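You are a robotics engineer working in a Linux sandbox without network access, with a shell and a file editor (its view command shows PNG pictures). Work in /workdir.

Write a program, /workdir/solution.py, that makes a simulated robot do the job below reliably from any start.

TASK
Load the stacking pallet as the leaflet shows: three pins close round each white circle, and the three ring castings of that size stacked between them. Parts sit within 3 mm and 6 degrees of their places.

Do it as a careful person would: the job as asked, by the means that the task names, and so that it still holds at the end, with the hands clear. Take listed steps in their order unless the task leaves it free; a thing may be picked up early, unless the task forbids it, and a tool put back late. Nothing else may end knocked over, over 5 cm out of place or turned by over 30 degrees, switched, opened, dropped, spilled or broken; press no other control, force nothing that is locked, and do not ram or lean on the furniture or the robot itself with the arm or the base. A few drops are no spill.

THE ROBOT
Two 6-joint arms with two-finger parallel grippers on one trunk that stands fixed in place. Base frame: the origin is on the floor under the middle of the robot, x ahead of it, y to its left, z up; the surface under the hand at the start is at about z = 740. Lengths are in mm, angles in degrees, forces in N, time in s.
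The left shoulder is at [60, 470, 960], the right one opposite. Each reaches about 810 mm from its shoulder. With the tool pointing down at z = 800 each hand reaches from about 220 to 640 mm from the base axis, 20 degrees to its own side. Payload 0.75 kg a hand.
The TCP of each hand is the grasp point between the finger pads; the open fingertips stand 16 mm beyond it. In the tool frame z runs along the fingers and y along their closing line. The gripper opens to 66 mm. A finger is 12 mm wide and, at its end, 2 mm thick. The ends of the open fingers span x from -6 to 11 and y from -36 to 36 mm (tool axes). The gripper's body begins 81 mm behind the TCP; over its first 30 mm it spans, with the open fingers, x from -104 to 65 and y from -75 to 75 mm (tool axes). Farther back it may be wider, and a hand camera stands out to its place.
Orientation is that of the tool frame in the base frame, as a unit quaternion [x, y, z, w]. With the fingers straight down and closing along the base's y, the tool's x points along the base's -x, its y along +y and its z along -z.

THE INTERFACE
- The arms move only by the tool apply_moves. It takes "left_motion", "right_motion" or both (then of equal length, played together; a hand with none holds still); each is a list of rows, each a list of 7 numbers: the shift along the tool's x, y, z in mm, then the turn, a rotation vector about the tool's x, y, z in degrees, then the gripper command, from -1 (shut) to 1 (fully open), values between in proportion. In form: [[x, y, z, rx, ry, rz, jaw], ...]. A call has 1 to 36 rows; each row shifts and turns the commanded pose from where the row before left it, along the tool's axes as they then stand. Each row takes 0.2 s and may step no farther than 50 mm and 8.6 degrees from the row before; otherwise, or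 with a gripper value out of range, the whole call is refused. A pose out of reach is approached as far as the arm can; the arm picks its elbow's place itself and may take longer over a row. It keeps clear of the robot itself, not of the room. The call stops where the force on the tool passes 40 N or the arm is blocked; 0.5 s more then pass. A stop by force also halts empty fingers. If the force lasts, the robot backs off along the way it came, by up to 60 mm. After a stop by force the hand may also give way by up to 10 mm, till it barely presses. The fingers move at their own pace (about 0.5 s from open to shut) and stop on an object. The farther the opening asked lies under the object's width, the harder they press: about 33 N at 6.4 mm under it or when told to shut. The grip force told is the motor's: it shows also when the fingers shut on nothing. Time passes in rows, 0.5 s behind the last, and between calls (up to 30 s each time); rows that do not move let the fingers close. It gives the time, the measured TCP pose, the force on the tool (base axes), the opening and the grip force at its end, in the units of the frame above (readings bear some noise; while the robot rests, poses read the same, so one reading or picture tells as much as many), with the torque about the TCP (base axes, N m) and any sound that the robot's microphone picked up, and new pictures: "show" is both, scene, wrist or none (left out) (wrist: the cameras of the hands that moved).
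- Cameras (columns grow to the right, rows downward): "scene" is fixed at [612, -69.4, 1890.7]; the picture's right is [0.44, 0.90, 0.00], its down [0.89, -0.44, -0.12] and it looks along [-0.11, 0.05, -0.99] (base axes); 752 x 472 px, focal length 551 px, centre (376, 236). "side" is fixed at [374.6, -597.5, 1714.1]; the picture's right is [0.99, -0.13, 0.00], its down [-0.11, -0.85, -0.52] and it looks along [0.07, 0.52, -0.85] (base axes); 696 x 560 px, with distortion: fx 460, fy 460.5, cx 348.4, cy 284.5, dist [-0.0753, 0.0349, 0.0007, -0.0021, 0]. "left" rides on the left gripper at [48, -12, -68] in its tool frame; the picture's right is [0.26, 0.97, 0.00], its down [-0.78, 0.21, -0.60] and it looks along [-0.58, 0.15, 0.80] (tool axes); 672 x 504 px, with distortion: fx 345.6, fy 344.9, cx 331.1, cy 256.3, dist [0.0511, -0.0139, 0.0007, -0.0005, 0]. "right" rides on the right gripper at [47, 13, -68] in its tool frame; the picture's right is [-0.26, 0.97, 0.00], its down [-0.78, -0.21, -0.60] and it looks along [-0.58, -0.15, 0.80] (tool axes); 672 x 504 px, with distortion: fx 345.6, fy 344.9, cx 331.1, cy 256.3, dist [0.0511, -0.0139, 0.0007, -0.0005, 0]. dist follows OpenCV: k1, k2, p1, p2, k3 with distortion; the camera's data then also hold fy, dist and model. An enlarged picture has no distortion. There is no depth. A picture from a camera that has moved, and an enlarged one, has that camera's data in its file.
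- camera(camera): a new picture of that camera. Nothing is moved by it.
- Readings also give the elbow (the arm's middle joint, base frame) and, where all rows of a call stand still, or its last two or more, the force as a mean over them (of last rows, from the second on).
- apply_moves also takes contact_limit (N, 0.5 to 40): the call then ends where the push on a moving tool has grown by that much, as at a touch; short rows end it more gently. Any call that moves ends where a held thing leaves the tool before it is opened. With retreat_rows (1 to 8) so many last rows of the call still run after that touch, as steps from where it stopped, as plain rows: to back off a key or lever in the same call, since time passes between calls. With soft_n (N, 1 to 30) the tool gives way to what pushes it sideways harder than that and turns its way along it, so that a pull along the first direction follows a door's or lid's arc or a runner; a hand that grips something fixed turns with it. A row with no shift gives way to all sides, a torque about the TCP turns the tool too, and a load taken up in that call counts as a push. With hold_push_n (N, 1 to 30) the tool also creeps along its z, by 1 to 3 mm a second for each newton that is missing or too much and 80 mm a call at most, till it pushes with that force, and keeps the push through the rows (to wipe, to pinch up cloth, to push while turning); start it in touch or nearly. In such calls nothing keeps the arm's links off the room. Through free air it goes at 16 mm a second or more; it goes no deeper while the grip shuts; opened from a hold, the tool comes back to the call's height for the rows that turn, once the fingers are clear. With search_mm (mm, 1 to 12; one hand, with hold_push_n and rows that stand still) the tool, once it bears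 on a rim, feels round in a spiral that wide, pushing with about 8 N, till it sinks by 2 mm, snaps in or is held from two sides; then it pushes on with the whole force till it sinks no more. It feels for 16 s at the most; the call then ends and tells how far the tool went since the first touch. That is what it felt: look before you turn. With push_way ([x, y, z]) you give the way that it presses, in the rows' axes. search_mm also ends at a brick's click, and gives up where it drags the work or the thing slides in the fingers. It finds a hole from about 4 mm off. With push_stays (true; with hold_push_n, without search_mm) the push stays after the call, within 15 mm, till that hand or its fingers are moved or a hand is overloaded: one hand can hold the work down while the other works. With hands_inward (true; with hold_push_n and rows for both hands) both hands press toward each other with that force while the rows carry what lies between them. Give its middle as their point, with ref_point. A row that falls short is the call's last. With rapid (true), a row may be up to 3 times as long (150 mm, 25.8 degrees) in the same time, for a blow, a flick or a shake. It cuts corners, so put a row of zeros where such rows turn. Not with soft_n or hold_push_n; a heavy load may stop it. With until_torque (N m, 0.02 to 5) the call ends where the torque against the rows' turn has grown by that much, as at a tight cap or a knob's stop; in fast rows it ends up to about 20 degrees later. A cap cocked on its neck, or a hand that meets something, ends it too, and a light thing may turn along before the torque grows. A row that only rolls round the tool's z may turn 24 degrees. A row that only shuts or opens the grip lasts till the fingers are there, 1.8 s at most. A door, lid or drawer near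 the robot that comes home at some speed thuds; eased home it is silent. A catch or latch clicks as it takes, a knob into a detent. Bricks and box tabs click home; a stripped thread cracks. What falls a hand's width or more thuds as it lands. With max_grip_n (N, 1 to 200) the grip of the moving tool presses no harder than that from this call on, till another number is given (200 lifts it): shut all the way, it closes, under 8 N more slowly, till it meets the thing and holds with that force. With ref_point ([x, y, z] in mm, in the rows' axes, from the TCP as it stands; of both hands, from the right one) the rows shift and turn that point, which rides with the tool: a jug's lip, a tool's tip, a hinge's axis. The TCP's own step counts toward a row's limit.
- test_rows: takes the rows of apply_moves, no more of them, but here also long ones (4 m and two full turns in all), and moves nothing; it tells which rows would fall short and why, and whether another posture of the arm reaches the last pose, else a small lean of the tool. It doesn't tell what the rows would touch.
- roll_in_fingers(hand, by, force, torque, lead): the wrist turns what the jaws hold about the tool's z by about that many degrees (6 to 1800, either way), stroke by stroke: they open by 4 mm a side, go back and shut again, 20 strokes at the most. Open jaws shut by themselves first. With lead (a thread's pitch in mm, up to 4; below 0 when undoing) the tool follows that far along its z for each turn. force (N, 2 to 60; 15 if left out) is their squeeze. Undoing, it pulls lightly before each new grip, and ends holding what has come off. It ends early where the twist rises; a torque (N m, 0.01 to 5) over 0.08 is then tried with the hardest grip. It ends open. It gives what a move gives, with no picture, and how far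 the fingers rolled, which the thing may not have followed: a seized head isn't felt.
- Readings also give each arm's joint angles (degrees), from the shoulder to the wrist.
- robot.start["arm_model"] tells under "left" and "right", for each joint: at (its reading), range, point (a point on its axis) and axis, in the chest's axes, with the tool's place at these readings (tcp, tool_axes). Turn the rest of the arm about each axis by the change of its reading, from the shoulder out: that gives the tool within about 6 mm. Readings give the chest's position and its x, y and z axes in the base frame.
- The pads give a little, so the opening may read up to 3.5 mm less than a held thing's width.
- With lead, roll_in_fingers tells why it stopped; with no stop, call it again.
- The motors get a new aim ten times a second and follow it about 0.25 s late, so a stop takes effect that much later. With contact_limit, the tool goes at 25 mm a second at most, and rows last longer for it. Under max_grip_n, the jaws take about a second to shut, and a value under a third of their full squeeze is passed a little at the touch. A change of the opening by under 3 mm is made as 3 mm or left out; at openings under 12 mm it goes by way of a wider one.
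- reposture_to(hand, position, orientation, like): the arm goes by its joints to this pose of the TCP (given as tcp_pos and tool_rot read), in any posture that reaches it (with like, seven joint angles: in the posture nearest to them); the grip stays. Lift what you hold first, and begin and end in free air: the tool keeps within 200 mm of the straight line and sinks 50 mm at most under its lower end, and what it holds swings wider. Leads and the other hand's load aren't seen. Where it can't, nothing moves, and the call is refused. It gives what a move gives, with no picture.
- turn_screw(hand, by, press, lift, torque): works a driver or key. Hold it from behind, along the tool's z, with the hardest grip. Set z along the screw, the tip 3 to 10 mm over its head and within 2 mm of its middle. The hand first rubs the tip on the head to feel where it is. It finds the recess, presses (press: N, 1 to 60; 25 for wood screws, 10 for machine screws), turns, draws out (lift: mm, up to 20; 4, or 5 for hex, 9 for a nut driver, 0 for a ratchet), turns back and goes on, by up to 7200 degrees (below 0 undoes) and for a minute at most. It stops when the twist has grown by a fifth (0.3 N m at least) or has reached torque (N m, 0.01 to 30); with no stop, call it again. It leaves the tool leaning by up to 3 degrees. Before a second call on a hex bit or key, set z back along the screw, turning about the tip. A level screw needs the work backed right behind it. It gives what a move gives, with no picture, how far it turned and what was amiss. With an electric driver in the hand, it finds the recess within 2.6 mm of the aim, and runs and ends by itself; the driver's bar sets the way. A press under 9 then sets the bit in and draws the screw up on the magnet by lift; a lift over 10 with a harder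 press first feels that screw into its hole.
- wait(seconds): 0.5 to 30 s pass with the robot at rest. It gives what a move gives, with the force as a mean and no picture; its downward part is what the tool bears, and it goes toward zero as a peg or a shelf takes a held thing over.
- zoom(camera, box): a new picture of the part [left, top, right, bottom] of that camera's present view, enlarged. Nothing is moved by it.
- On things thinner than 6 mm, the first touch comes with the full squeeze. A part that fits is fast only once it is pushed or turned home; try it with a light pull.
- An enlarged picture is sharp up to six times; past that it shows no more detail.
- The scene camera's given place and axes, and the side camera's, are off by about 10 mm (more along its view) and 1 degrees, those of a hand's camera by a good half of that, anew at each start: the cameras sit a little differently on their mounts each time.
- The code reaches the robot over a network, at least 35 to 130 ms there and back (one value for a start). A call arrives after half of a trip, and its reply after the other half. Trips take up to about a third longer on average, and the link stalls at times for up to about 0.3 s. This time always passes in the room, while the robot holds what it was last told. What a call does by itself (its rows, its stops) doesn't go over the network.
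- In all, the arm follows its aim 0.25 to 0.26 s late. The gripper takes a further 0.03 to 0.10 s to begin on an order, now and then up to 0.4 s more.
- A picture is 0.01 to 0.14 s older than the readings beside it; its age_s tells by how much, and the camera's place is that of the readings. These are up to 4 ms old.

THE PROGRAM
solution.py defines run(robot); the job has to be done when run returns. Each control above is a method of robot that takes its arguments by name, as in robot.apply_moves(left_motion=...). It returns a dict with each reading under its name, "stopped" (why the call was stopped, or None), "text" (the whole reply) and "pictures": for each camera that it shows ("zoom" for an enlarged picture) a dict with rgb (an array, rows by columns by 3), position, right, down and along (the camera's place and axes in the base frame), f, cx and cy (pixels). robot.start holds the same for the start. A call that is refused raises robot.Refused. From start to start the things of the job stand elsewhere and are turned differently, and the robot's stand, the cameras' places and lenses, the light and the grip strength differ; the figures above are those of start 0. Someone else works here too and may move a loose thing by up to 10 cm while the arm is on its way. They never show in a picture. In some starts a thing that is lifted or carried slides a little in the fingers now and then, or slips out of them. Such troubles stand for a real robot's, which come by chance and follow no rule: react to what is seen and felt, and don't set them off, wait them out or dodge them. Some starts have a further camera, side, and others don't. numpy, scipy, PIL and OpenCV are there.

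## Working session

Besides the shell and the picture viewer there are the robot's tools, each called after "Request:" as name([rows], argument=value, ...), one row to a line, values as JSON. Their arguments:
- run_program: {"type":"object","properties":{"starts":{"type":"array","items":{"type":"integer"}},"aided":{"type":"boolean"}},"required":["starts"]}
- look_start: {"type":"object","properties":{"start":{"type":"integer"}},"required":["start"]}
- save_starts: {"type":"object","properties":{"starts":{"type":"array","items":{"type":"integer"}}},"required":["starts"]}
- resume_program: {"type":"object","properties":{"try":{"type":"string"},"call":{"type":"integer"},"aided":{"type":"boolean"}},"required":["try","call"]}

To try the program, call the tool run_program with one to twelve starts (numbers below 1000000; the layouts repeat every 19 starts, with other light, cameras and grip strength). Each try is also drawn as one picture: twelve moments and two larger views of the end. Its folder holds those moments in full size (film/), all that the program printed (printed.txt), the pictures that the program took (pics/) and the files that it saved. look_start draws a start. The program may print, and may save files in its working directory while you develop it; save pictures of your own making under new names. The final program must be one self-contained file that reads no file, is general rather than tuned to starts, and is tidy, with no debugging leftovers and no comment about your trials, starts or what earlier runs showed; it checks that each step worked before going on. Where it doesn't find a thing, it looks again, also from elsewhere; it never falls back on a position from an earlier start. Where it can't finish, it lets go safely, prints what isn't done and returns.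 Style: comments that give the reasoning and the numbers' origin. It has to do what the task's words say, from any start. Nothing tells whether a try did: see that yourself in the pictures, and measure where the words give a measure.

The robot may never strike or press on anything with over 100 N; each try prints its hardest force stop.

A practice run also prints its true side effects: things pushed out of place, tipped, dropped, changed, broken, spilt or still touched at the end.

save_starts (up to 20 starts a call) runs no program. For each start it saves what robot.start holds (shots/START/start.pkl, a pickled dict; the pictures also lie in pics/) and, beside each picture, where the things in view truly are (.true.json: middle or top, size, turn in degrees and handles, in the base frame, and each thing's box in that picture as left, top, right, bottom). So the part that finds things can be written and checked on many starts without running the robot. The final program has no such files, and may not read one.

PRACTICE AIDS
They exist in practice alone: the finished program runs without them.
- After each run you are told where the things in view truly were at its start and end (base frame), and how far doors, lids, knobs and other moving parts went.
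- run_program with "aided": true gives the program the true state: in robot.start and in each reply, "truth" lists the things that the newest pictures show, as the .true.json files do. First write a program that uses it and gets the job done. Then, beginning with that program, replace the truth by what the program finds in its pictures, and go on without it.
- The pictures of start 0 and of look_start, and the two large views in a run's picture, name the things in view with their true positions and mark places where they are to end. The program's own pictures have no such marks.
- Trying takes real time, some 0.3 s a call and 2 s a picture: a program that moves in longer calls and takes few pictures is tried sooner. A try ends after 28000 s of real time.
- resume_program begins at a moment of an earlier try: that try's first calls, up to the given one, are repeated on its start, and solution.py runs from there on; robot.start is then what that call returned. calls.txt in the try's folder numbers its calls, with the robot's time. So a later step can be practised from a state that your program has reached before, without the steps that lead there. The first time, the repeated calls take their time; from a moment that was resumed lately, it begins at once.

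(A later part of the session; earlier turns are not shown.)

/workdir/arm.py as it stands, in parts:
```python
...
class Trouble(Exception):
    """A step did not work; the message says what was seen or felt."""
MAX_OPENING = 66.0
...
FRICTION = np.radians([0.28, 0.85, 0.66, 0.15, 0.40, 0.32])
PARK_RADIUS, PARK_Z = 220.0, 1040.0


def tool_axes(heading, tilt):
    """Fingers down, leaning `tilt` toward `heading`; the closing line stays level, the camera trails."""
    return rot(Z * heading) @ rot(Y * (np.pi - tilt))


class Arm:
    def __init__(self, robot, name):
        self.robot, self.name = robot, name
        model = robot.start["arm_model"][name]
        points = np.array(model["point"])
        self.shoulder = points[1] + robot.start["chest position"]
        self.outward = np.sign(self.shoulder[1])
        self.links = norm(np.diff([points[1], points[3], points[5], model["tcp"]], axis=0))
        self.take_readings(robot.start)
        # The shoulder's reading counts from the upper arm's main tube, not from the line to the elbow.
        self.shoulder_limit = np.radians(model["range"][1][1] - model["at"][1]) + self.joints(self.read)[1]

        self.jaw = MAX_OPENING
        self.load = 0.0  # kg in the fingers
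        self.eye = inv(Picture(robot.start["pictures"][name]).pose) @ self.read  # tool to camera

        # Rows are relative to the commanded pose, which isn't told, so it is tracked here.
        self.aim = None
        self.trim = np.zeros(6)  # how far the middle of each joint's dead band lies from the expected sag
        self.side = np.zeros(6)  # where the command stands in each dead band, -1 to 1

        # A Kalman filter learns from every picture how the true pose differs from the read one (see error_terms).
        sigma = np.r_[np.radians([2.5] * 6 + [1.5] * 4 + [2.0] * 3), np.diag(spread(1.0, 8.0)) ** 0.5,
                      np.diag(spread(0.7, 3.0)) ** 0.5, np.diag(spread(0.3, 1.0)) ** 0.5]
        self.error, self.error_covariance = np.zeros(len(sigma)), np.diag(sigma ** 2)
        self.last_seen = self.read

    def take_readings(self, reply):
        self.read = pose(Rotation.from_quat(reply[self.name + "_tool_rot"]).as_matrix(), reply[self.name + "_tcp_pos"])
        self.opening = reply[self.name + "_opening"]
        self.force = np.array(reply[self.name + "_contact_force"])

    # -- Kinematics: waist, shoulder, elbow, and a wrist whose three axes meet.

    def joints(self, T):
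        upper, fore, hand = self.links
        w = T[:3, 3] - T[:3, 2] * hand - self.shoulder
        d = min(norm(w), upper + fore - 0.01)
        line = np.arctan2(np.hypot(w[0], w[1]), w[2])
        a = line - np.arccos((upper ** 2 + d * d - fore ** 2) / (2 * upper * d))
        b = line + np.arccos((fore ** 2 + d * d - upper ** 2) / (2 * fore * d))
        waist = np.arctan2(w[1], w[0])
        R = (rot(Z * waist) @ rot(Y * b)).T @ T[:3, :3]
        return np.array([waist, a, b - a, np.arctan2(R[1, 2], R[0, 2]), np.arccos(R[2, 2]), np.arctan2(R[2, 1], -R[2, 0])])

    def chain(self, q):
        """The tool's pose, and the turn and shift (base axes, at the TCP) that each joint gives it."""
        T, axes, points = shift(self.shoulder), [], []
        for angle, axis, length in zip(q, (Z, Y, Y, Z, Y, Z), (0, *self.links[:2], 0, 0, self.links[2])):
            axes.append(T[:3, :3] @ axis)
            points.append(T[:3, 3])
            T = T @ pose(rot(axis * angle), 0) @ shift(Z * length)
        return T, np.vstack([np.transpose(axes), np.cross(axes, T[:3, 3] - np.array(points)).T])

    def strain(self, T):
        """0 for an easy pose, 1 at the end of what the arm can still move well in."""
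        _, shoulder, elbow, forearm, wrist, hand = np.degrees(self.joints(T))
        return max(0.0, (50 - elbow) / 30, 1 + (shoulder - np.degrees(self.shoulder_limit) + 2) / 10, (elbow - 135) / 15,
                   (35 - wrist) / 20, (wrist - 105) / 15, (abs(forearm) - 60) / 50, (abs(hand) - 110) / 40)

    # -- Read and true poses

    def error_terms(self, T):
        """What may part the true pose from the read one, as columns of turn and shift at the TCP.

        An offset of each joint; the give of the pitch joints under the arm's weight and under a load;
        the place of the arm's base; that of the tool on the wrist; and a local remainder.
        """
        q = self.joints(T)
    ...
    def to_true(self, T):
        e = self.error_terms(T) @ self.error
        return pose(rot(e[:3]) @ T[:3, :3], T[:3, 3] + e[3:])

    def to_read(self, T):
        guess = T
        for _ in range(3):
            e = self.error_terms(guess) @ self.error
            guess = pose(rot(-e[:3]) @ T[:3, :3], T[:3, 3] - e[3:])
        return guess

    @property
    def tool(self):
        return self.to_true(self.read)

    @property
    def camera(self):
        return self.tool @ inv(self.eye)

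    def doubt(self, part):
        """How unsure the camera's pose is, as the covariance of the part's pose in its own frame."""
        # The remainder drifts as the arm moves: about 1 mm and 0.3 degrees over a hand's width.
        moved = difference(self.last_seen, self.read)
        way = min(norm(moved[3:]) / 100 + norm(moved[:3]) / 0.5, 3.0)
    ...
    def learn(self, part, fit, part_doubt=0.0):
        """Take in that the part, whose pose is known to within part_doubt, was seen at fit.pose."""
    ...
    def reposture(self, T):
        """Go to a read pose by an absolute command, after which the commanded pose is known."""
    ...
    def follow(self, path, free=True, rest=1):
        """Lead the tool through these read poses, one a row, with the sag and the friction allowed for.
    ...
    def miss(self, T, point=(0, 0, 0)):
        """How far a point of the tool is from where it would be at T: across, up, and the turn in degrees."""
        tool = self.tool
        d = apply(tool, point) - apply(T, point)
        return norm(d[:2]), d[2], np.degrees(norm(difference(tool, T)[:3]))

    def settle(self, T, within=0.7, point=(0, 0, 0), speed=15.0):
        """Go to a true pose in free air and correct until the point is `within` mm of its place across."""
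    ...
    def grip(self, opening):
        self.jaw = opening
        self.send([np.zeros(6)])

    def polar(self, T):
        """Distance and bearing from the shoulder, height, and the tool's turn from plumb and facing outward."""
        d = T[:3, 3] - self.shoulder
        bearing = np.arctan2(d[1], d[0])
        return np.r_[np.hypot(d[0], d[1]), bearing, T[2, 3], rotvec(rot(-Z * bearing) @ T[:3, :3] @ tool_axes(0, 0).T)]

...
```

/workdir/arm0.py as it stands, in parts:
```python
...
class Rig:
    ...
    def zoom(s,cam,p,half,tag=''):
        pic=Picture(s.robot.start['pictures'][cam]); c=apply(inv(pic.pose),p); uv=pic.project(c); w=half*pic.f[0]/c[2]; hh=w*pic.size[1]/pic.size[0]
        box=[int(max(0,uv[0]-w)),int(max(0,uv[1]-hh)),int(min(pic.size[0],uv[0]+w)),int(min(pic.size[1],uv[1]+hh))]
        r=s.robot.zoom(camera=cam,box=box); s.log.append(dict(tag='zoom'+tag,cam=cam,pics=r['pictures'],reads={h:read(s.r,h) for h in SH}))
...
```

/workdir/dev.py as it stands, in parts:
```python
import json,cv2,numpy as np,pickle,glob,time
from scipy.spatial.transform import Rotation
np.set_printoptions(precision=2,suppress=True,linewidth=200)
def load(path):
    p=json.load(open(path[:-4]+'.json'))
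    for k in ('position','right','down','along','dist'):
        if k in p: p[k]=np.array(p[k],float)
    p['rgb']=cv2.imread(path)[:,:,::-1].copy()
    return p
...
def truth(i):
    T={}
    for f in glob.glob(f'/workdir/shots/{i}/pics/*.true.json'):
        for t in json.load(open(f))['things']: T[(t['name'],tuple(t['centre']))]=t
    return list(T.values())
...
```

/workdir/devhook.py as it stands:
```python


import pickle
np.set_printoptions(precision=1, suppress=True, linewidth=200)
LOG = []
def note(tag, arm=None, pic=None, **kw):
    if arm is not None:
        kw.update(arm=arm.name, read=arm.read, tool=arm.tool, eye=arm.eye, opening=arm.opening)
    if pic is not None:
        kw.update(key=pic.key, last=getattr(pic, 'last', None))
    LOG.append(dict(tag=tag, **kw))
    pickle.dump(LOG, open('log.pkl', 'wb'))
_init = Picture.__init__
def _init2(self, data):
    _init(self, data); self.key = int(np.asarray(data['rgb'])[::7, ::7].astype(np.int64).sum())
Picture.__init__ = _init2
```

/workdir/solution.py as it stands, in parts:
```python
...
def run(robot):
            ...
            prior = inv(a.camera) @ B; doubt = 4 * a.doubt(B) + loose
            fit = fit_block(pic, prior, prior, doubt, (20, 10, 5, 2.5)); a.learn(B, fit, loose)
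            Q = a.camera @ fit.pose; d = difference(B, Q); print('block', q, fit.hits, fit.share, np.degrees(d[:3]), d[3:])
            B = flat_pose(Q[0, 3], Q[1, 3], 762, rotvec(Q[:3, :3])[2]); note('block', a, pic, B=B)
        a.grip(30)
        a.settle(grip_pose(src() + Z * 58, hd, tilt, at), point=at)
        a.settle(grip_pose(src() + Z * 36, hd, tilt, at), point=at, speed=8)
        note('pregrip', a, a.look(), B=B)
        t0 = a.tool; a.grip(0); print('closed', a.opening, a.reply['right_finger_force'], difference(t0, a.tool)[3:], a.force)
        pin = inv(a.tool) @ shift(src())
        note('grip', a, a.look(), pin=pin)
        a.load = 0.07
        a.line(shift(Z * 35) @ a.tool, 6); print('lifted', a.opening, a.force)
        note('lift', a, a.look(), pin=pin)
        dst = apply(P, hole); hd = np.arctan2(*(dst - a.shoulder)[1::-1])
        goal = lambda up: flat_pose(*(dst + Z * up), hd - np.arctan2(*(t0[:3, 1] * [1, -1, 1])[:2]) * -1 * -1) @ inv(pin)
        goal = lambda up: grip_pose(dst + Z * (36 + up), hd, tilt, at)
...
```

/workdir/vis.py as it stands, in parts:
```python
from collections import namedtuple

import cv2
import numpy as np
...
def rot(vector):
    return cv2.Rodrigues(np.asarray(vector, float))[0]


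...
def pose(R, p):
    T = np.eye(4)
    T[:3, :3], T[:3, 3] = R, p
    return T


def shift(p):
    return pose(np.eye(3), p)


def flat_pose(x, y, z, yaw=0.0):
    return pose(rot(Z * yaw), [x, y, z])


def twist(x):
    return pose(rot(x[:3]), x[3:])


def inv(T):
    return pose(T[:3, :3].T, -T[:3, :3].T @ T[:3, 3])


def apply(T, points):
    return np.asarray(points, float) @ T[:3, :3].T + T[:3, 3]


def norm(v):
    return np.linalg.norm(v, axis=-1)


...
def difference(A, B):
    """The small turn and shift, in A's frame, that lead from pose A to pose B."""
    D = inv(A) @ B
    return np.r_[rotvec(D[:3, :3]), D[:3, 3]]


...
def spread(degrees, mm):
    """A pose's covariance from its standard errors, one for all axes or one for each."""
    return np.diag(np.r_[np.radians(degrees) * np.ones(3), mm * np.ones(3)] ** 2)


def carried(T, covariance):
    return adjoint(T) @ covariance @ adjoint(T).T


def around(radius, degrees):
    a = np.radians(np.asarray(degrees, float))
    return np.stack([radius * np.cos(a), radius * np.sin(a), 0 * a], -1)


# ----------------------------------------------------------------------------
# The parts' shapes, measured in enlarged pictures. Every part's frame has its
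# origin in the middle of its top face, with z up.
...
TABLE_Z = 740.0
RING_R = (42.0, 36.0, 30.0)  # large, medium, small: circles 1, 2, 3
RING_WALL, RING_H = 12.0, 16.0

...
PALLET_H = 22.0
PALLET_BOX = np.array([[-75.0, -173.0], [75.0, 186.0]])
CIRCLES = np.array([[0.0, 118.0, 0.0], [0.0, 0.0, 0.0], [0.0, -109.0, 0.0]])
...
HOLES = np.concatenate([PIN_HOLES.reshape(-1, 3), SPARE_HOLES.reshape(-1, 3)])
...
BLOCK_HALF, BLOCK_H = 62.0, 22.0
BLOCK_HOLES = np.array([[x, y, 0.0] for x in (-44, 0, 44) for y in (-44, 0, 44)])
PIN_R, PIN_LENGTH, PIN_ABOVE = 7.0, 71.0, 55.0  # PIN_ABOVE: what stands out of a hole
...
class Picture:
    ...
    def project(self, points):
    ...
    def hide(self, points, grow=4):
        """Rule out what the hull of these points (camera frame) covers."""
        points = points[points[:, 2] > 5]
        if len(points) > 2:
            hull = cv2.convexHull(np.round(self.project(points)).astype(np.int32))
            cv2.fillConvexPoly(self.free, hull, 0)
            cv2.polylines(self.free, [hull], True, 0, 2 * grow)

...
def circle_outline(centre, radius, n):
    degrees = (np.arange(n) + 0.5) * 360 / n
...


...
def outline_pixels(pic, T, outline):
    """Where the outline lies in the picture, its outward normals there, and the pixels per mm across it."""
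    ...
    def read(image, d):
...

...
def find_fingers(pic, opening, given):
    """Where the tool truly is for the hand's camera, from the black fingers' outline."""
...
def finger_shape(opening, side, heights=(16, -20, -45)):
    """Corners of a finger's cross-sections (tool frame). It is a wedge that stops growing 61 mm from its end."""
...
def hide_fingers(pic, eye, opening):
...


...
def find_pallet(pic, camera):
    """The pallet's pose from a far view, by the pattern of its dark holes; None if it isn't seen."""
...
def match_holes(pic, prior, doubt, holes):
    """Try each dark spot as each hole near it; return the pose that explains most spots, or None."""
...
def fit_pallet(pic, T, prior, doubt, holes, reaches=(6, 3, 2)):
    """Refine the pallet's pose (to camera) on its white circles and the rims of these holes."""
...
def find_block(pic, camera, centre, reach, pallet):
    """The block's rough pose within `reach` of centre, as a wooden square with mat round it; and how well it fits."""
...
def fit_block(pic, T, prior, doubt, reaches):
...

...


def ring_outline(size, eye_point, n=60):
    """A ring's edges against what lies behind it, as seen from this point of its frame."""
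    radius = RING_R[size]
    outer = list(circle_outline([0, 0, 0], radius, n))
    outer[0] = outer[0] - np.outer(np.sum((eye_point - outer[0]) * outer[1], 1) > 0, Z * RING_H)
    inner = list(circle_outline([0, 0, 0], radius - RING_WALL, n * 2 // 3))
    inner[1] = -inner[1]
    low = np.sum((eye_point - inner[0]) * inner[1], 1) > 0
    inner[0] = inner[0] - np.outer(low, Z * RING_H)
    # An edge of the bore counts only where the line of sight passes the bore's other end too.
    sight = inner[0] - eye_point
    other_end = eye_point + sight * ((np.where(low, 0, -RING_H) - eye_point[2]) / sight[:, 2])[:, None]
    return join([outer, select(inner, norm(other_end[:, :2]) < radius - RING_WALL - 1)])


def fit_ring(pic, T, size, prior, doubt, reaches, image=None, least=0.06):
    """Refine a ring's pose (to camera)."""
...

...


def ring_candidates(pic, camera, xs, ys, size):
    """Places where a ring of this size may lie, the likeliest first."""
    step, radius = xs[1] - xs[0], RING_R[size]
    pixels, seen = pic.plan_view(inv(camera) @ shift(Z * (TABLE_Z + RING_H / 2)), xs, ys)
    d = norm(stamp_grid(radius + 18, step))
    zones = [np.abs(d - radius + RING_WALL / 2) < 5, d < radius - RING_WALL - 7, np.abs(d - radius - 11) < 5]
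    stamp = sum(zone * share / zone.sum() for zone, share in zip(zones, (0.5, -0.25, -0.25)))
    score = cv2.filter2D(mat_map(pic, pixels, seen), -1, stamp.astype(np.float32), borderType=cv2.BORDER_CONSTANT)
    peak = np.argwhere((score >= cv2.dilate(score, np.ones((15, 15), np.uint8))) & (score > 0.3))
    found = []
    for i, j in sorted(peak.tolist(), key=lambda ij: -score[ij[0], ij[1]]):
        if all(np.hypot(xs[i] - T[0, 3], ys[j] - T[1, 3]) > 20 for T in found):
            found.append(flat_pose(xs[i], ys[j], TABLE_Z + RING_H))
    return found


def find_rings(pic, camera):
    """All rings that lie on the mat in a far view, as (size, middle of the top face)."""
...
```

View /workdir/v/a.png

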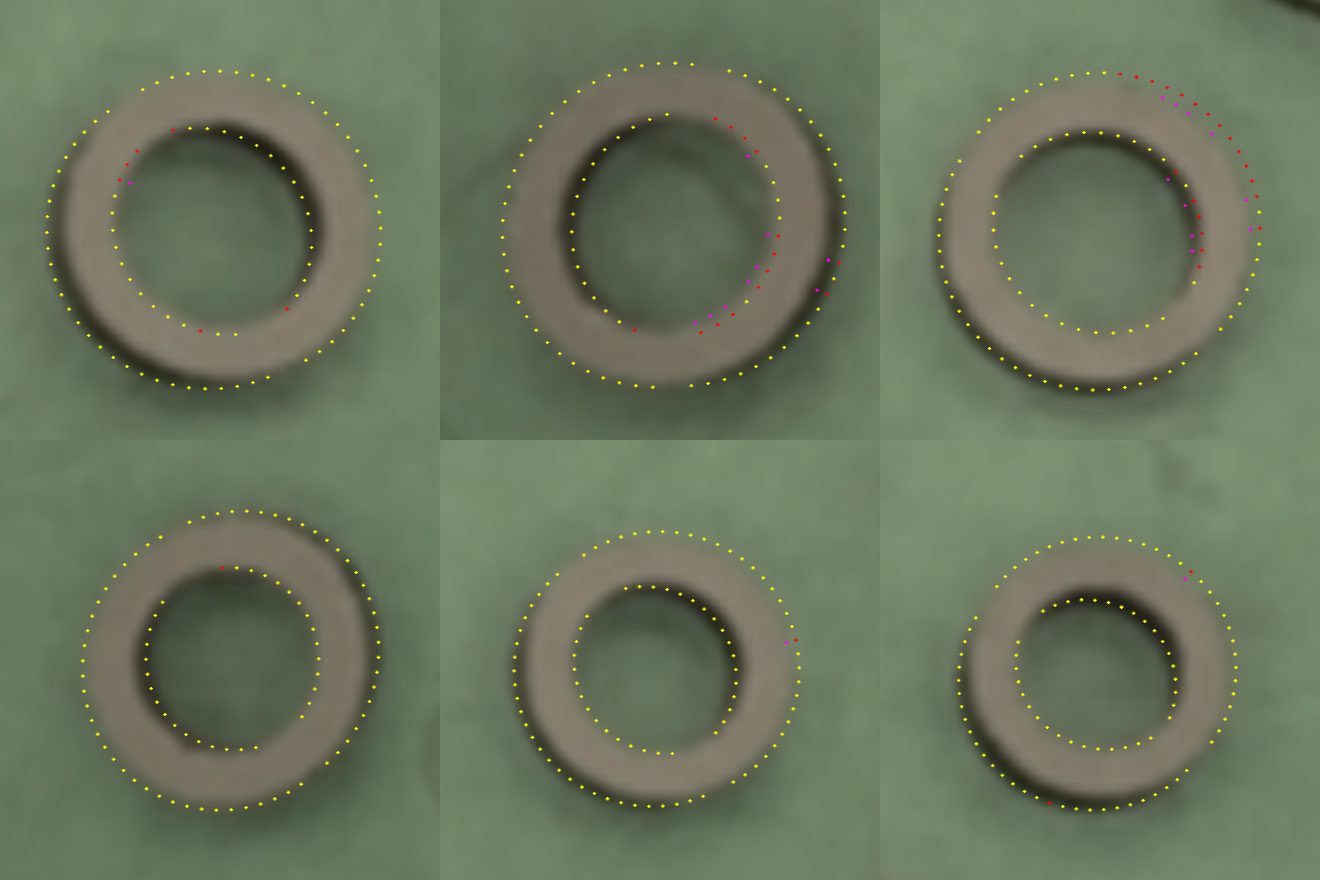

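```bash
cd /workdir; python3 - <<'EOF'
import re
s=open('vis.py').read()
s=s.replace("RING_WALL, RING_H = 12.0, 16.0","BORE_R = (28.0, 24.0, 20.0)\nRING_H = 16.0")
s=s.replace("""    radius = RING_R[size]
    outer = list(circle_outline([0, 0, 0], radius, n))""","""    outer = list(circle_outline([0, 0, 0], RING_R[size], n))""")
s=s.replace("circle_outline([0, 0, 0], radius - RING_WALL, n * 2 // 3)","circle_outline([0, 0, 0], BORE_R[size], n * 2 // 3)")
s=s.replace("< radius - RING_WALL - 1)","< BORE_R[size] - 1)")
s=s.replace("step, radius = xs[1] - xs[0], RING_R[size]","step, radius, bore = xs[1] - xs[0], RING_R[size], BORE_R[size]")
s=s.replace("np.abs(d - radius + RING_WALL / 2) < 5, d < radius - RING_WALL - 7","np.abs(d - (radius + bore) / 2) < 5, d < bore - 7")
open('vis.py','w').write(s)
EOF
cat > t1.py <<'EOF'
from dev import *
import vis
from vis import *
res={0:[],1:[],2:[]}
for i in range(19):
  for c in ('scene','side','left','right'):
    try: pic=Picture(load(f'shots/{i}/pics/000_{c}.png'))
    except Exception: continue
    cam=pic.pose
    xs, ys = np.arange(200, 950, 2.0), np.arange(-750, 750, 2.0)
    for size in range(3):
      for guess in ring_candidates(pic, cam, xs, ys, size):
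        prior = inv(cam) @ guess
        fit = fit_ring(pic, prior, size, prior, spread(0.05 if c in('scene','side') else 2, np.array([5, 5, 10])), (4,3, 2, 2))
        if fit.share>0.85 and fit.hits>60:
            T,m,r=pic.last; o=ring_outline(size,inv(T)[:3,3])
            if len(o[0])!=len(r): continue
            per=outline_pixels(pic,T,o)[2]; ok=m[3]>0; n=np.arange(len(r))
            res[size].append((c in('left','right'),np.median((r/per)[ok&(n<60)]),np.median((r/per)[ok&(n>=60)])))
for s in res:
    a=np.array(res[s],float)
    for h in (0,1): b=a[a[:,0]==h]; print(s,h,len(b),np.nanmedian(b,0),np.nanstd(b,0))
EOF
python3 t1.py 2>&1 | grep -v -i warn
```

```text
0 0 49 [0.   0.58 0.31] [0.   0.6  0.53]
0 1 15 [1.   0.18 0.22] [0.   0.16 0.24]
1 0 69 [ 0.    0.67 -0.45] [0.   0.68 0.5 ]
1 1 28 [1.   0.14 0.36] [0.   0.22 0.53]
2 0 46 [ 0.    0.54 -1.81] [0.   0.65 1.46]
2 1 32 [ 1.    0.14 -0.28] [0.   0.36 0.47]
```

```bash
cd /workdir; for b in 18.0 19.0; do sed -i "s/^BORE_R = .*/BORE_R = (28.0, 24.0, $b)/" vis.py; python3 t1.py 2>&1 | grep -v -i warn | tail -2; done
```

```text
2 0 77 [ 0.    0.82 -0.02] [0.   0.64 0.94]
2 1 27 [1.   0.08 1.25] [0.   0.31 0.78]
2 0 70 [ 0.    0.81 -0.86] [0.   0.48 0.59]
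2 1 32 [1.   0.06 0.18] [0.   0.34 0.53]
```

```bash
cd /workdir; python3 - <<'EOF'
s=open('arm.py').read()
a=s.index("    def joints(self, T):"); b=s.index("    def chain(self, q):")
s=s[:a]+'''    def joints(self, T):
        """The joint angles for a pose, or for an array of poses."""
        upper, fore, hand = self.links
        w = T[..., :3, 3] - T[..., :3, 2] * hand - self.shoulder
        d = np.minimum(norm(w), upper + fore - 0.01)
        line = np.arctan2(norm(w[..., :2]), w[..., 2])
        a = line - np.arccos((upper ** 2 + d * d - fore ** 2) / (2 * upper * d))
        b = line + np.arccos((fore ** 2 + d * d - upper ** 2) / (2 * fore * d))
        waist = np.arctan2(w[..., 1], w[..., 0])
        side = np.stack([-np.sin(waist), np.cos(waist), 0 * waist], -1)
        along = np.stack([np.sin(b) * np.cos(waist), np.sin(b) * np.sin(waist), np.cos(b)], -1)
        R = np.stack([np.cross(side, along), side, along], -2) @ T[..., :3, :3]
        return np.stack([waist, a, b - a, np.arctan2(R[..., 1, 2], R[..., 0, 2]), np.arccos(np.clip(R[..., 2, 2], -1, 1)),
                         np.arctan2(R[..., 2, 1], -R[..., 2, 0])], -1)

'''+s[b:]
a=s.index("    def strain(self, T):"); b=s.index("    # -- Read and true poses")
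s=s[:a]+'''    def strain(self, T):
        """0 for an easy pose, 1 at the end of what the arm can still move well in."""
        _, shoulder, elbow, forearm, wrist, hand = np.degrees(self.joints(T)).T
        return np.max([0 * elbow, (55 - elbow) / 30, 1 + (shoulder - np.degrees(self.shoulder_limit) + 3) / 10,
                       (elbow - 135) / 15, (40 - wrist) / 22, (wrist - 105) / 15, (abs(forearm) - 60) / 55,
                       (abs(hand) - 100) / 45], axis=0).T

'''+s[b:]
a=s.index("    def polar(self, T):")
s=s[:a]+'''    def lowest(self, T):
        """The height of the lowest point of the hand and of what it holds."""
        points = self.hull if self.part is None else np.vstack([self.hull, apply(inv(self.hold), self.part.hull)])
        return apply(T, points)[:, 2].min()

    def raised(self, T):
        return shift(Z * max(SAFE_Z - self.lowest(T), 0)) @ T

    def backed(self, T):
        """Drawn back along the fingers to above the pins, so that the camera has the place in view."""
        return T @ shift(Z * max(SAFE_Z - self.lowest(T), 0) / T[2, 2])

    def travel(self, T):
        """To a true pose: straight up to above the pins, over by the joints, and straight down."""
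        corners = [self.read] + [self.to_read(U) for U in (self.raised(self.tool), self.raised(T), T)]
        floor = min(self.lowest(corners[1]), self.lowest(corners[2]))
        path = []
        for leg, (A, B) in enumerate(zip(corners, corners[1:])):
            a, b, step = self.joints(A), self.joints(B), difference(A, B)
            rows = max(norm(step[3:]) / 30, np.degrees(np.abs(b - a).max()) / 5)
            n = int(rows * 1.3) + 2 if rows > 0.05 else 0
            for share in (1 - np.cos(np.pi * np.arange(1, n + 1) / max(n, 1))) / 2:
                U = self.chain(a + (b - a) * share)[0] if leg == 1 else A @ twist(step * share)
                path.append(shift(Z * max(floor - self.lowest(U), 0)) @ U if leg == 1 else U)
        if path and not self.follow(path):
            raise Trouble("the %s arm was stopped on its way" % self.name)

    def park(self):
        """Folded and swung 60 degrees outward: clear of the other arm, and of the scene camera's view of the mat."""
        bearing = self.outward * 60
        place = self.shoulder * [1, 1, 0] + around(PARK_RADIUS, bearing) + Z * PARK_Z
        if norm(self.read[:3, 3] - place) > 30:
            self.travel(self.to_true(pose(tool_axes(np.radians(bearing), 0), place)))
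'''
s=s.replace("""        self.load = 0.0  # kg in the fingers
""","""        self.part, self.hold = None, None  # the kind of part in the fingers, and the tool's pose in its frame
""")
s=s.replace("""    # -- Kinematics: waist""","""    @property
    def load(self):
        return 0.0 if self.part is None else self.part.mass

    # -- Kinematics: waist""")
s=s.replace("""        self.take_readings(robot.start)
        # The shoulder""","""        self.hull = hull_of(hand_points(MAX_OPENING, -self.outward))
        self.take_readings(robot.start)
        # The shoulder""")
s=s.replace("PARK_RADIUS, PARK_Z = 220.0, 1040.0","PARK_RADIUS, PARK_Z = 220.0, 1040.0\nSAFE_Z = TABLE_Z + PALLET_H + PIN_ABOVE + 22  # the pins' tops, and room for an unchecked reading")
open('arm.py','w').write(s)
s=open('vis.py').read()
s=s.replace("from collections import namedtuple\n","from collections import namedtuple\nfrom functools import lru_cache\n").replace("from scipy.spatial.transform","from scipy.spatial import ConvexHull\nfrom scipy.spatial.transform")
s=s.replace('''def around(radius, degrees):''','''def hull_of(points):
    return points[ConvexHull(points).vertices]


def around(radius, degrees):''')
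open('vis.py','w').write(s)
EOF
cat > plan.py <<'EOF'


# ----------------------------------------------------------------------------
# Planning: which arm, leaning how far and which way, has room and reach.
# ----------------------------------------------------------------------------

# size: 0 to 2 for a ring, None for a pin. The masses (kg) are those of steel and iron of that shape.
Part = namedtuple("Part", "name size radius height mass hull")


def cylinder(radius, top, bottom, n=16):
    rim = around(radius, np.arange(n) * 360 / n)
    return np.vstack([rim + Z * top, rim + Z * bottom])


PIN = Part("pin", None, PIN_R, PIN_LENGTH, 0.07, cylinder(PIN_R, 0, -PIN_LENGTH))
RINGS = [Part(name + " ring", size, RING_R[size], RING_H, 7.2e-6 * np.pi * (RING_R[size] ** 2 - BORE_R[size] ** 2) * RING_H,
              cylinder(RING_R[size], 0, -RING_H)) for size, name in enumerate(("large", "medium", "small"))]

PICK_OPENING = 32.0  # 9 mm to spare on either side of a pin or a ring's wall
TILTS = np.radians(np.arange(0, 43, 3))  # beyond 42 degrees the hand's camera is lower than the fingers


def holds(part):
    """The ways to hold a part, as poses of the tool in the part's frame."""
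    for tilt in TILTS:
        R = tool_axes(0, tilt)
        if part is PIN:
            # The pads' middle 20 mm below the top, which leaves them the straight part of the shank.
            yield pose(R, [0, 0, -20] - R @ [4, 0, 11])
        else:
            # One finger in the bore, its lowest corner 2.5 mm off the table. A leaning finger crosses
            # the wall on a slant, so it goes in that much ahead of the ring's middle.
            for side in (1, -1):
                corner = [7 * np.tan(tilt) - 5 * np.cos(2 * tilt), side * (part.radius + BORE_R[part.size] - 2) / 2, 2.5 - RING_H]
                yield pose(R, corner - R @ [8.8, 0, 16])


def box_points(xs, ys, zs, step=7.0):
    lines = [np.linspace(a, b, int(abs(b - a) / step) + 2) for a, b in (xs, ys, zs)]
    grid = np.stack(np.meshgrid(*lines, indexing="ij"), -1)
    shell = np.ones(grid.shape[:3], bool)
    shell[1:-1, 1:-1, 1:-1] = False
    return grid[shell]


@lru_cache(maxsize=None)
def hand_points(opening, camera_side):
    """Points on the gripper's surface (tool frame): fingers, their carriages, rail, housing and camera."""
    parts = [box_points((-35, 40), (-75, 75), (-111, -75)), box_points((-104, -35), (-30, 30), (-150, -81), 10.0),
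             box_points((38, 68), (-2 * camera_side, 27 * camera_side), (-111, -61), 5.0)]
    for side in (1, -1):
        parts.append(box_points((-27, 33), (side * opening / 2, side * (opening / 2 + 28)), (-81, -50)))
        for z in np.arange(16, -50, -3.0):
            a, b, d, c = finger_shape(opening, side, [z])
            parts += [np.linspace(p, q, int(norm(q - p) / 3) + 1, endpoint=False) for p, q in ((a, b), (b, c), (c, d), (d, a))]
    return np.vstack(parts)


class Ground:
    """Maps (1 mm cells) of the height that the hand must stay above, with all things grown by each margin."""
    MARGINS = (1.5, 3.5, 9.0)
    CORNER, SHAPE = np.array([100, -760]), (850, 1520)

    def __init__(self, slabs, pins, rings):
        """slabs: corners of flat tops. pins: middles of tops. rings: (part, middle of the top)."""
        maps = []
        for margin in self.MARGINS:
            heights = np.full(self.SHAPE, TABLE_Z, np.float32)
            things = [(corners[0, 2], corners, 0, 0) for corners in slabs]
            things += [(p[2] + margin - 2, p, PIN_R + margin, -1) for p in pins]
            things += [(p[2], p, (part.radius + BORE_R[part.size]) / 2, part.radius - BORE_R[part.size] + 2 * margin)
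                       for part, p in rings]
            for top, place, radius, width in sorted(things, key=lambda thing: thing[0]):
                cells = np.round((place[..., :2] - self.CORNER)[..., ::-1] * 16).astype(np.int32)
                if radius:
                    cv2.circle(heights, cells.tolist(), round(radius * 16), float(top), round(width), shift=4)
                else:
                    cv2.fillConvexPoly(heights, cells, float(top), shift=4)
                    cv2.polylines(heights, [cells], True, float(top), round(2 * margin), shift=4)
            maps.append(heights)
        self.heights = np.stack(maps, -1)

    def shortfall(self, tools, points):
        """For each tool pose and each margin, by how much the hand is too low."""
        points = points[apply(tools[0], points)[:, 2] < SAFE_Z]
        at = points @ tools[:, :3, :3].transpose(0, 2, 1) + tools[:, None, :3, 3]
        cells = np.clip(np.round(at[..., :2] - self.CORNER).astype(int), 0, np.subtract(self.SHAPE, 1))
        return np.max(self.heights[cells[..., 0], cells[..., 1]] - at[..., 2:], axis=1, initial=0)


Stance = namedtuple("Stance", "cost heading drop")


def best_stance(arm, ground, hold, place, openings, may_drop=0.0):
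    """The heading from which the arm best has a part, held so, upright at this place.

    may_drop: how far above the place the hand may have to stop for want of room.
    """
    bearing = np.arctan2(*(place - arm.shoulder)[1::-1])
    headings = bearing + np.radians(np.arange(-120, 121, 4))
    tools = np.array([flat_pose(*place, heading) @ hold for heading in headings])
    radial = tools[len(tools) // 2]
    to_read = inv(radial) @ arm.to_read(radial)
    up = SAFE_Z - TABLE_Z
    strain = np.max([arm.strain(T @ to_read) for T in (tools, shift(Z * up) @ tools, tools @ shift(Z * up / radial[2, 2]))], axis=0)
    easy = strain < 1
    if not easy.any():
        return Stance(np.inf, bearing, 0.0)
    points = np.vstack([hand_points(opening, -arm.outward) for opening in openings])
    low = ground.shortfall(tools[easy], points)
    drop = np.minimum(low[:, 1], may_drop)
    low = np.clip(low - drop[:, None], 0, 10)
    # Counted alike: an arm at half its strain, a margin of 3.5 mm not kept, and a fall of 8 mm.
    cost = 4 * strain[easy] ** 2 + low @ [0, 0.1, 0.04] + drop / 8 + 0.1 * (headings[easy] - bearing) ** 2
    cost[low[:, 0] > 0] = np.inf
    best = cost.argmin()
    return Stance(cost[best], headings[easy][best], drop[best])
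EOF
cat > job.py <<'EOF'


# ----------------------------------------------------------------------------
# The job
# ----------------------------------------------------------------------------

# A place where a part stands or is to stand.
# kind: "block" or "pallet" (with the hole's number), "stack" (the circle's number) or "mat" (x, y).
Site = namedtuple("Site", "kind at")


def corners_of(box):
    (x0, y0), (x1, y1) = box
    return np.array([[x0, y0, 0], [x1, y0, 0], [x1, y1, 0], [x0, y1, 0]], float)


def flattened(T, z):
    return flat_pose(T[0, 3], T[1, 3], z, np.arctan2(T[1, 0], T[0, 0]))


def box_round(pic, camera, point, half):
    """The box in a picture that shows `half` mm round a point."""
    p = apply(inv(camera), point)
    uv, w = pic.project(p), half * pic.f[0] / p[2]
    return np.r_[np.maximum(uv - w, 0), np.minimum(uv + w, pic.size)].astype(int).tolist()


class Job:
    def __init__(self, robot):
        self.robot = robot
        self.arms = [Arm(robot, "left"), Arm(robot, "right")]
        self.pallet = self.block = self.scene_error = None
        self.things = []  # (part, site) of all parts that aren't in a hand

    # -- What stands where

    def place_of(self, site):
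        """The middle of the top of a part at this site; on a stack, of the next ring."""
        if site.kind == "block":
            return apply(self.block, BLOCK_HOLES[site.at] + Z * PIN_ABOVE)
        if site.kind == "pallet":
            return apply(self.pallet, HOLES[site.at] + Z * PIN_ABOVE)
        if site.kind == "stack":
            return apply(self.pallet, CIRCLES[site.at[0]] + Z * RING_H * (site.at[1] + 1))
        return np.array([*site.at, TABLE_Z + RING_H])

    def slabs(self):
        clamps = [apply(self.pallet, corners_of([[60, y - 16], [106, y + 16]]) + Z * 14) for y in (-143, 154)]
        return [apply(self.pallet, corners_of(PALLET_BOX)), apply(self.block, corners_of(np.outer([-1, 1], [BLOCK_HALF] * 2))), *clamps]

    def ground(self, without=None):
        things = [(part, self.place_of(site)) for part, site in self.things if site != without]
        return Ground(self.slabs(), [p for part, p in things if part is PIN], [t for t in things if t[0] is not PIN])

    def look(self, arm, but=None):
        """A picture by the hand, with the fingers, their load and the parts (but one) ruled out."""
        pic, view = arm.look(), inv(arm.camera)
        for part, site in self.things:
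            if site != but:
                pic.hide(apply(view @ shift(self.place_of(site)), part.hull * [1.15, 1.15, 0.8 if part is PIN else 1]))
        return pic

    # -- Finding things

    def survey(self):
        """Find everything in the scene camera's view."""
        for arm in self.arms:
            arm.park()
        scene = Picture(self.robot.camera(camera="scene")["pictures"]["scene"])
        P = find_pallet(scene, scene.pose)
        near = Picture(self.robot.zoom(camera="scene", box=box_round(scene, scene.pose, P[:3, 3], 170))["pictures"]["zoom"])
        prior = inv(near.pose) @ P
        T = match_holes(near, prior, spread(2, 4), HOLES)
        fit = fit_pallet(near, T, prior, carried(inv(prior), spread(1.5, 25)), HOLES)
        self.pallet, self.scene_view = P, fit.pose
        note("scene", None, scene, view=fit.pose)  # DEV
        return scene

    def first_look(self, arm, anchor):
        place = apply(self.pallet, CIRCLES[0 if arm.name == "left" else 2])
        heading = np.arctan2(*(place - arm.shoulder)[1::-1])
        arm.travel(pose(tool_axes(heading, 0.3), place + Z * 150 - rot(Z * heading) @ X * 60))
        pic = arm.look(False)
        fingers = find_fingers(pic, arm.opening, arm.eye)
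        arm.eye = fingers.pose
        hide_fingers(pic, arm.eye, arm.opening)
        prior, doubt = inv(arm.camera) @ self.pallet, spread(3, 25)
        fit = fit_pallet(pic, match_holes(pic, prior, doubt, HOLES), prior, doubt, HOLES)
        if anchor:
            seen = apply(arm.camera @ fit.pose, CIRCLES[2])
            self.pallet = shift((seen - place) * [1, 1, 0]) @ self.pallet
        arm.doubt(self.pallet)
        arm.learn(self.pallet, fit)
        print("first", arm.name, round(fingers.share, 2), fit.hits, round(fit.share, 2))  # DEV
        note("first", arm, pic, P=self.pallet)  # DEV

    def see_pallet(self, arm):
        pic = self.look(arm)
        if arm.part is not None:
            pic.hide(apply(arm.eye @ inv(arm.hold), arm.part.hull * 1.1))
        holes = HOLES[[k for k in range(len(HOLES)) if (PIN, Site("pallet", k)) not in self.things]]
        prior, doubt = inv(arm.camera) @ self.pallet, 4 * arm.doubt(self.pallet)
        T = match_holes(pic, prior, doubt, holes)
        fit = fit_pallet(pic, prior if T is None else T, prior, doubt, holes)
        before = arm.tool  # DEV
        if fit.share > 0.6 and fit.hits > 25:
            arm.learn(self.pallet, fit)
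        d = difference(before, arm.tool)  # DEV
        print("  pallet", T is not None, fit.hits, round(fit.share, 2), np.degrees(d[:3]), d[3:])  # DEV
        note("pallet", arm, pic, P=self.pallet, hold=arm.hold, part=arm.part and arm.part.name)  # DEV

    def see_block(self, arm, search):
        pic = self.look(arm)
        pic.hide(apply(inv(arm.camera) @ self.pallet, np.vstack([corners_of(PALLET_BOX), corners_of(PALLET_BOX) - Z * PALLET_H])), 8)
        loose = spread(np.array([0.05, 0.05, 3 if search else 0.5]), np.array([8, 8, 0.2]) if search else np.array([1, 1, 0.2]))
        if search:
            self.block = find_block(pic, arm.camera, self.block[:3, 3], 40, self.pallet)[0]
        prior = inv(arm.camera) @ self.block
        fit = fit_block(pic, prior, prior, 4 * arm.doubt(self.block) + loose, (20, 10, 5, 2.5))
        arm.learn(self.block, fit, loose)
        d = difference(self.block, arm.camera @ fit.pose)  # DEV
        self.block = flattened(arm.camera @ fit.pose, TABLE_Z + BLOCK_H)
        print("  block", fit.hits, round(fit.share, 2), np.degrees(d[:3]), d[3:])  # DEV
        note("block", arm, pic, B=self.block)  # DEV

    def see_ring(self, arm, part, site, search):
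        pic = self.look(arm, site)
        place = shift(self.place_of(site))
        loose = spread(0.05, np.array([6, 6, 0.2]) if search else np.array([1, 1, 0.2]))
        doubt = 4 * arm.doubt(place) + loose
        guesses = [place]
        if search:
            guesses = ring_candidates(pic, arm.camera, *(np.arange(c - 190, c + 190, 2.0) for c in site.at), part.size)
        fits = []
        for guess in guesses:
            prior = inv(arm.camera) @ guess
            fit = fit_ring(pic, prior, part.size, prior, doubt, (16, 8, 4, 2.5))
            if fit.share > 0.6 and fit.hits > 30:
                fits.append((norm((guess - place)[:3, 3]), guess, fit))
        if not fits:
            note("noring", arm, pic)  # DEV
            raise Trouble("no ring")
        _, guess, fit = min(fits, key=lambda f: f[0])
        arm.learn(guess, fit, loose)
        seen = Site("mat", tuple((arm.camera @ fit.pose)[:2, 3]))
        d = difference(place, arm.camera @ fit.pose)  # DEV
        print("  ring", fit.hits, round(fit.share, 2), np.degrees(d[:3]), d[3:])  # DEV
        note("ring", arm, pic, size=part.size, place=self.place_of(seen))  # DEV
        self.things[self.things.index((part, site))] = (part, seen)
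        return seen

    # -- Planning

    def stance(self, arm, ground, part, hold, site, picking):
        width = 2 * PIN_R if part is PIN else part.radius - BORE_R[part.size] + 2
        openings = (width, PICK_OPENING if picking else width + 8)
        return best_stance(arm, ground, hold, self.place_of(site), openings, 45.0 * (site.kind == "stack" and not picking))

    def best_move(self, part, sources, targets):
        """(cost, arm, hold, source, target) of the easiest way to take the part from any source to any target."""
        best = (np.inf,)
        for source in sources:
            ground = self.ground(source)
            for arm in self.arms:
                for hold in holds(part):
                    cost = 1.5 * (1 + hold[2, 2])
                    place = [self.stance(arm, ground, part, hold, target, False).cost for target in targets]
                    cost += min(place)
                    if cost < best[0]:
                        cost += self.stance(arm, ground, part, hold, source, True).cost
                    if cost < best[0]:
                        best = (cost, arm, hold, source, targets[int(np.argmin(place))])
        return best

    # -- Handling

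    def pick(self, arm, part, hold, site):
        for other in self.arms:
            if other is not arm:
                other.park()
        stance = self.stance(arm, self.ground(site), part, hold, site, True)
        goal = lambda up: flat_pose(*(self.place_of(site) + Z * up), stance.heading) @ hold
        print("pick", part.name, site, arm.name, "tilt %.0f" % np.degrees(np.arccos(-hold[2, 2])), stance)  # DEV
        arm.jaw = MAX_OPENING
        arm.travel(arm.backed(goal(0)))
        for first in (True, False):
            if site.kind == "block":
                self.see_block(arm, first)
            elif site.kind == "pallet":
                self.see_pallet(arm)
            else:
                site = self.see_ring(arm, part, site, first)
            if first:
                stance = self.stance(arm, self.ground(site), part, hold, site, True)
                arm.jaw = PICK_OPENING
                arm.travel(goal(32 if part is PIN else 24))
        point = apply(inv(hold), [0, 0, -20]) if part is PIN else np.array([4, 0, 11])
        arm.settle(goal(0), 1.0, point, 8)
        note("pregrip", arm, arm.look(), hold=hold, part=part.name, place=self.place_of(site))  # DEV
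        before = arm.tool
        arm.grip(0)
        print("  closed", arm.opening, arm.reply[arm.name + "_finger_force"], difference(before, arm.tool)[3:], arm.force)  # DEV
        if arm.opening < 6:
            raise Trouble("empty")
        self.things.remove((part, site))
        arm.part, arm.hold = part, hold
        note("grip", arm, arm.look(), hold=hold, part=part.name)  # DEV
        arm.line(shift(Z * 30) @ arm.tool, 6)
        print("  lifted", arm.opening, arm.force)  # DEV
        note("lift", arm, arm.look(), hold=hold, part=part.name)  # DEV

    def put(self, arm, site):
        part = arm.part
        stance = self.stance(arm, self.ground(), part, arm.hold, site, False)
        print("put", site, stance)  # DEV
        goal = lambda up: flat_pose(*(self.place_of(site) + Z * up), stance.heading) @ arm.hold
        point = apply(inv(arm.hold), [0, 0, -part.height])
        arm.travel(arm.backed(goal(0)))
        if site.kind != "mat":
            self.see_pallet(arm)
        above = {"pallet": PIN_LENGTH - PIN_ABOVE + 5, "stack": PIN_ABOVE - RING_H * site.at[1] + 6 if site.kind == "stack" else 0, "mat": 10}[site.kind]
        arm.travel(goal(above + 3))
        if site.kind != "mat":
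            self.see_pallet(arm)
            arm.settle(goal(above), 0.5, point, 4)
            note("hover", arm, arm.look(), hold=arm.hold, part=part.name, P=self.pallet)  # DEV
        arm.line(goal(stance.drop - (3 if stance.drop < 1 else 0)), 3, free=False)
        print("  in?", np.array(arm.miss(goal(stance.drop), point)), arm.force, arm.opening)  # DEV
        note("in", arm, arm.look(), hold=arm.hold, part=part.name, P=self.pallet)  # DEV
        arm.part = None
        arm.grip(arm.opening + 10)
        self.things.append((part, site))
        arm.line(arm.raised(arm.tool))
        note("out", arm, arm.look(), P=self.pallet)  # DEV

    def bring(self, part, sources, target):
        t0 = time.process_time()  # DEV
        direct = self.best_move(part, sources, [target])
        route = [direct]
        if direct[0] > 3:
            if part is PIN:
                rests = [Site("pallet", k) for k in range(9, 18)]
            else:
                rests = [Site("mat", tuple(apply(self.pallet, [x, y, 0])[:2])) for x in (-150, -200) for y in (-60, 0, 60)]
            for rest in rests:
                second = self.best_move(part, [rest], [target])
                if second[0] + 2 < sum(m[0] for m in route) + 2 * (len(route) - 1):
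                    first = self.best_move(part, sources, [rest])
                    if first[0] + second[0] + 2 < sum(m[0] for m in route) + 2 * (len(route) - 1):
                        route = [first, second]
        print("route", [round(m[0], 1) for m in route], round(direct[0], 1), "%.1f s" % (time.process_time() - t0))  # DEV
        for _, arm, hold, source, site in route:
            self.pick(arm, part, hold, source)
            self.put(arm, site)


def run(robot):
    job = Job(robot)
    for arm in job.arms:
        arm.reposture(arm.read)
    scene = job.survey()
    job.first_look(job.arms[1], True)
    job.arms[1].park()
    job.first_look(job.arms[0], False)
    camera = job.pallet @ inv(job.scene_view)
    job.block = find_block(scene, camera, [450, 0], 450, job.pallet)[0]
    job.things = [(PIN, Site("block", k)) for k in range(9)] + [(RINGS[s], Site("mat", tuple(p[:2]))) for s, p in find_rings(scene, camera)]
    print(len(job.things))
    for k in (3, 4, 5):
        free = [site for part, site in job.things if site.kind == "block"]
        free.sort(key=lambda s: norm(job.place_of(s) - job.arms[1].shoulder))
        job.bring(PIN, free[:2], Site("pallet", k))
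    for n in range(3):
        job.bring(RINGS[1], [site for part, site in job.things if site.kind == "mat" and part is RINGS[1]], Site("stack", (1, n)))
    for arm in job.arms:
        arm.park()
EOF
sed -i 's/^import pickle/import pickle, time/' devhook.py
sed -i 's/^Part = namedtuple("Part", "name size radius height mass hull")/class Part:\n    def __init__(self, name, size, radius, height, mass):\n        self.name, self.size, self.radius, self.height, self.mass = name, size, radius, height, mass\n        self.hull = cylinder(radius, 0, -height)/' plan.py
python3 - <<'EOF'
s=open('/workdir/plan.py').read()
s=s.replace(", 0.07, cylinder(PIN_R, 0, -PIN_LENGTH))",", 0.07)").replace("""* RING_H,
              cylinder(RING_R[size], 0, -RING_H)) for""","""* RING_H)
         for""")
open('/workdir/plan.py','w').write(s)
EOF
cat > mk.sh <<'EOF'
cd /workdir; cat vis.py arm.py plan.py job.py devhook.py > solution.py; python3 -c "import solution"
EOF
sh mk.sh
cat > t2.py <<'EOF'
from dev import *
import solution as S
from solution import *
import sys
class Rb: pass
for i in map(int,sys.argv[1:]):
    r=Rb(); r.start=pickle.load(open(f'shots/{i}/start.pkl','rb'))
    job=Job(r); pic=Picture(r.start['pictures']['scene']); job.pallet=find_pallet(pic,pic.pose)
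    T=truth(i); pins=[t for t in T if 'pin' in t['name']]; c=np.mean([t['centre'] for t in pins],0)
    job.block=flat_pose(c[0],c[1],762,np.radians(pins[0]['yaw']))
    job.things=[(PIN,Site('block',k)) for k in range(9)]+[(RINGS[['large','medium','small'].index(t['name'].split()[0])],Site('mat',tuple(t['centre'][:2]))) for t in T if 'ring' in t['name']]
    def pick(arm,part,hold,site):
        st=job.stance(arm,job.ground(site),part,hold,site,True); job.things.remove((part,site)); arm.part,arm.hold=part,hold
        print('   ',arm.name,part.name,site.kind,'tilt %.0f'%np.degrees(np.arccos(-hold[2,2])),'%.1f %.0f'%(st.cost,np.degrees(st.heading)),end=' -> ')
    def put(arm,site):
        st=job.stance(arm,job.ground(),arm.part,arm.hold,site,False); job.things.append((arm.part,site)); arm.part=None
        print(site.kind,site.at if site.kind!='mat' else '','%.1f %.0f drop %.0f'%(st.cost,np.degrees(st.heading),st.drop))
    job.pick,job.put=pick,put
    print('start',i,job.pallet[:2,3])
    for k in range(9):
        free = [site for part, site in job.things if site.kind == "block"]
        free.sort(key=lambda s: norm(job.place_of(s) - job.arms[1].shoulder))
        job.bring(PIN, free[:2], Site("pallet", k))
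    for s in range(3):
        for n in range(3):
            src=[site for part, site in job.things if site.kind == "mat" and part is RINGS[s]]
            if src: job.bring(RINGS[s], src, Site("stack", (s, n)))
EOF
time python3 t2.py 0
```

```text
start 0 [532. -14.]
route [np.float64(0.7), np.float64(0.5)] inf 2.5 s
    right pin block tilt 27 0.4 99 -> pallet 12 0.0 35 drop 0
    left pin pallet tilt 42 0.1 -85 -> pallet 0 0.0 -71 drop 0
route [np.float64(0.5), np.float64(0.5)] inf 3.0 s
    right pin block tilt 27 0.3 -19 -> pallet 12 0.0 35 drop 0
    left pin pallet tilt 36 0.1 -77 -> pallet 1 0.1 -80 drop 0
route [np.float64(1.4)] 1.4 0.3 s
    left pin block tilt 42 1.0 -47 -> pallet 2 0.0 -2 drop 0
route [np.float64(2.8)] 2.8 0.2 s
    right pin block tilt 39 1.3 83 -> pallet 3 1.1 49 drop 0
route [np.float64(1.1)] 1.1 0.3 s
    right pin block tilt 36 0.3 -3 -> pallet 4 0.5 36 drop 0
route [np.float64(0.3)] 0.3 0.3 s
    right pin block tilt 27 0.1 89 -> pallet 5 0.0 23 drop 0
route [np.float64(0.3)] 0.3 0.3 s
    right pin block tilt 27 0.1 -16 -> pallet 6 0.0 50 drop 0
route [np.float64(0.2)] 0.2 0.3 s
    right pin block tilt 21 0.1 87 -> pallet 7 0.0 40 drop 0
route [np.float64(0.0)] 0.0 0.2 s
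    right pin block tilt 9 0.0 38 -> pallet 8 0.0 35 drop 0
route [np.float64(0.3)] 0.3 1.1 s
    left large ring mat tilt 15 0.0 13 -> stack (0, 0) 0.2 -66 drop 0
route [np.float64(0.2)] 0.2 0.8 s
    left large ring mat tilt 21 0.1 -87 -> stack (0, 1) 0.0 -34 drop 0
route [np.float64(0.1), np.float64(0.1)] inf 9.1 s
    right large ring mat tilt 0 0.1 -34 -> mat  0.0 56 drop 0
    left large ring mat tilt 21 0.0 -51 -> stack (0, 2) 0.0 -22 drop 0
route [np.float64(2.8)] 2.8 0.9 s
    right medium ring mat tilt 30 0.1 51 -> stack (1, 0) 2.5 60 drop 13
route [np.float64(1.8)] 1.8 0.5 s
    left medium ring mat tilt 36 0.1 27 -> stack (1, 1) 1.5 -62 drop 3
route [np.float64(0.3), np.float64(0.6)] 4.3 8.7 s
    left medium ring mat tilt 0 0.3 -59 -> mat  0.0 -57 drop 0
    right medium ring mat tilt 36 0.0 22 -> stack (1, 2) 0.2 72 drop 0
route [np.float64(0.5), np.float64(0.7)] inf 7.6 s
    left small ring mat tilt 33 0.2 22 -> mat  0.0 -96 drop 0
    right small ring mat tilt 12 0.0 55 -> stack (2, 0) 0.6 68 drop 0
real	0m37.103s
user	0m36.833s
sys	0m0.452s
```

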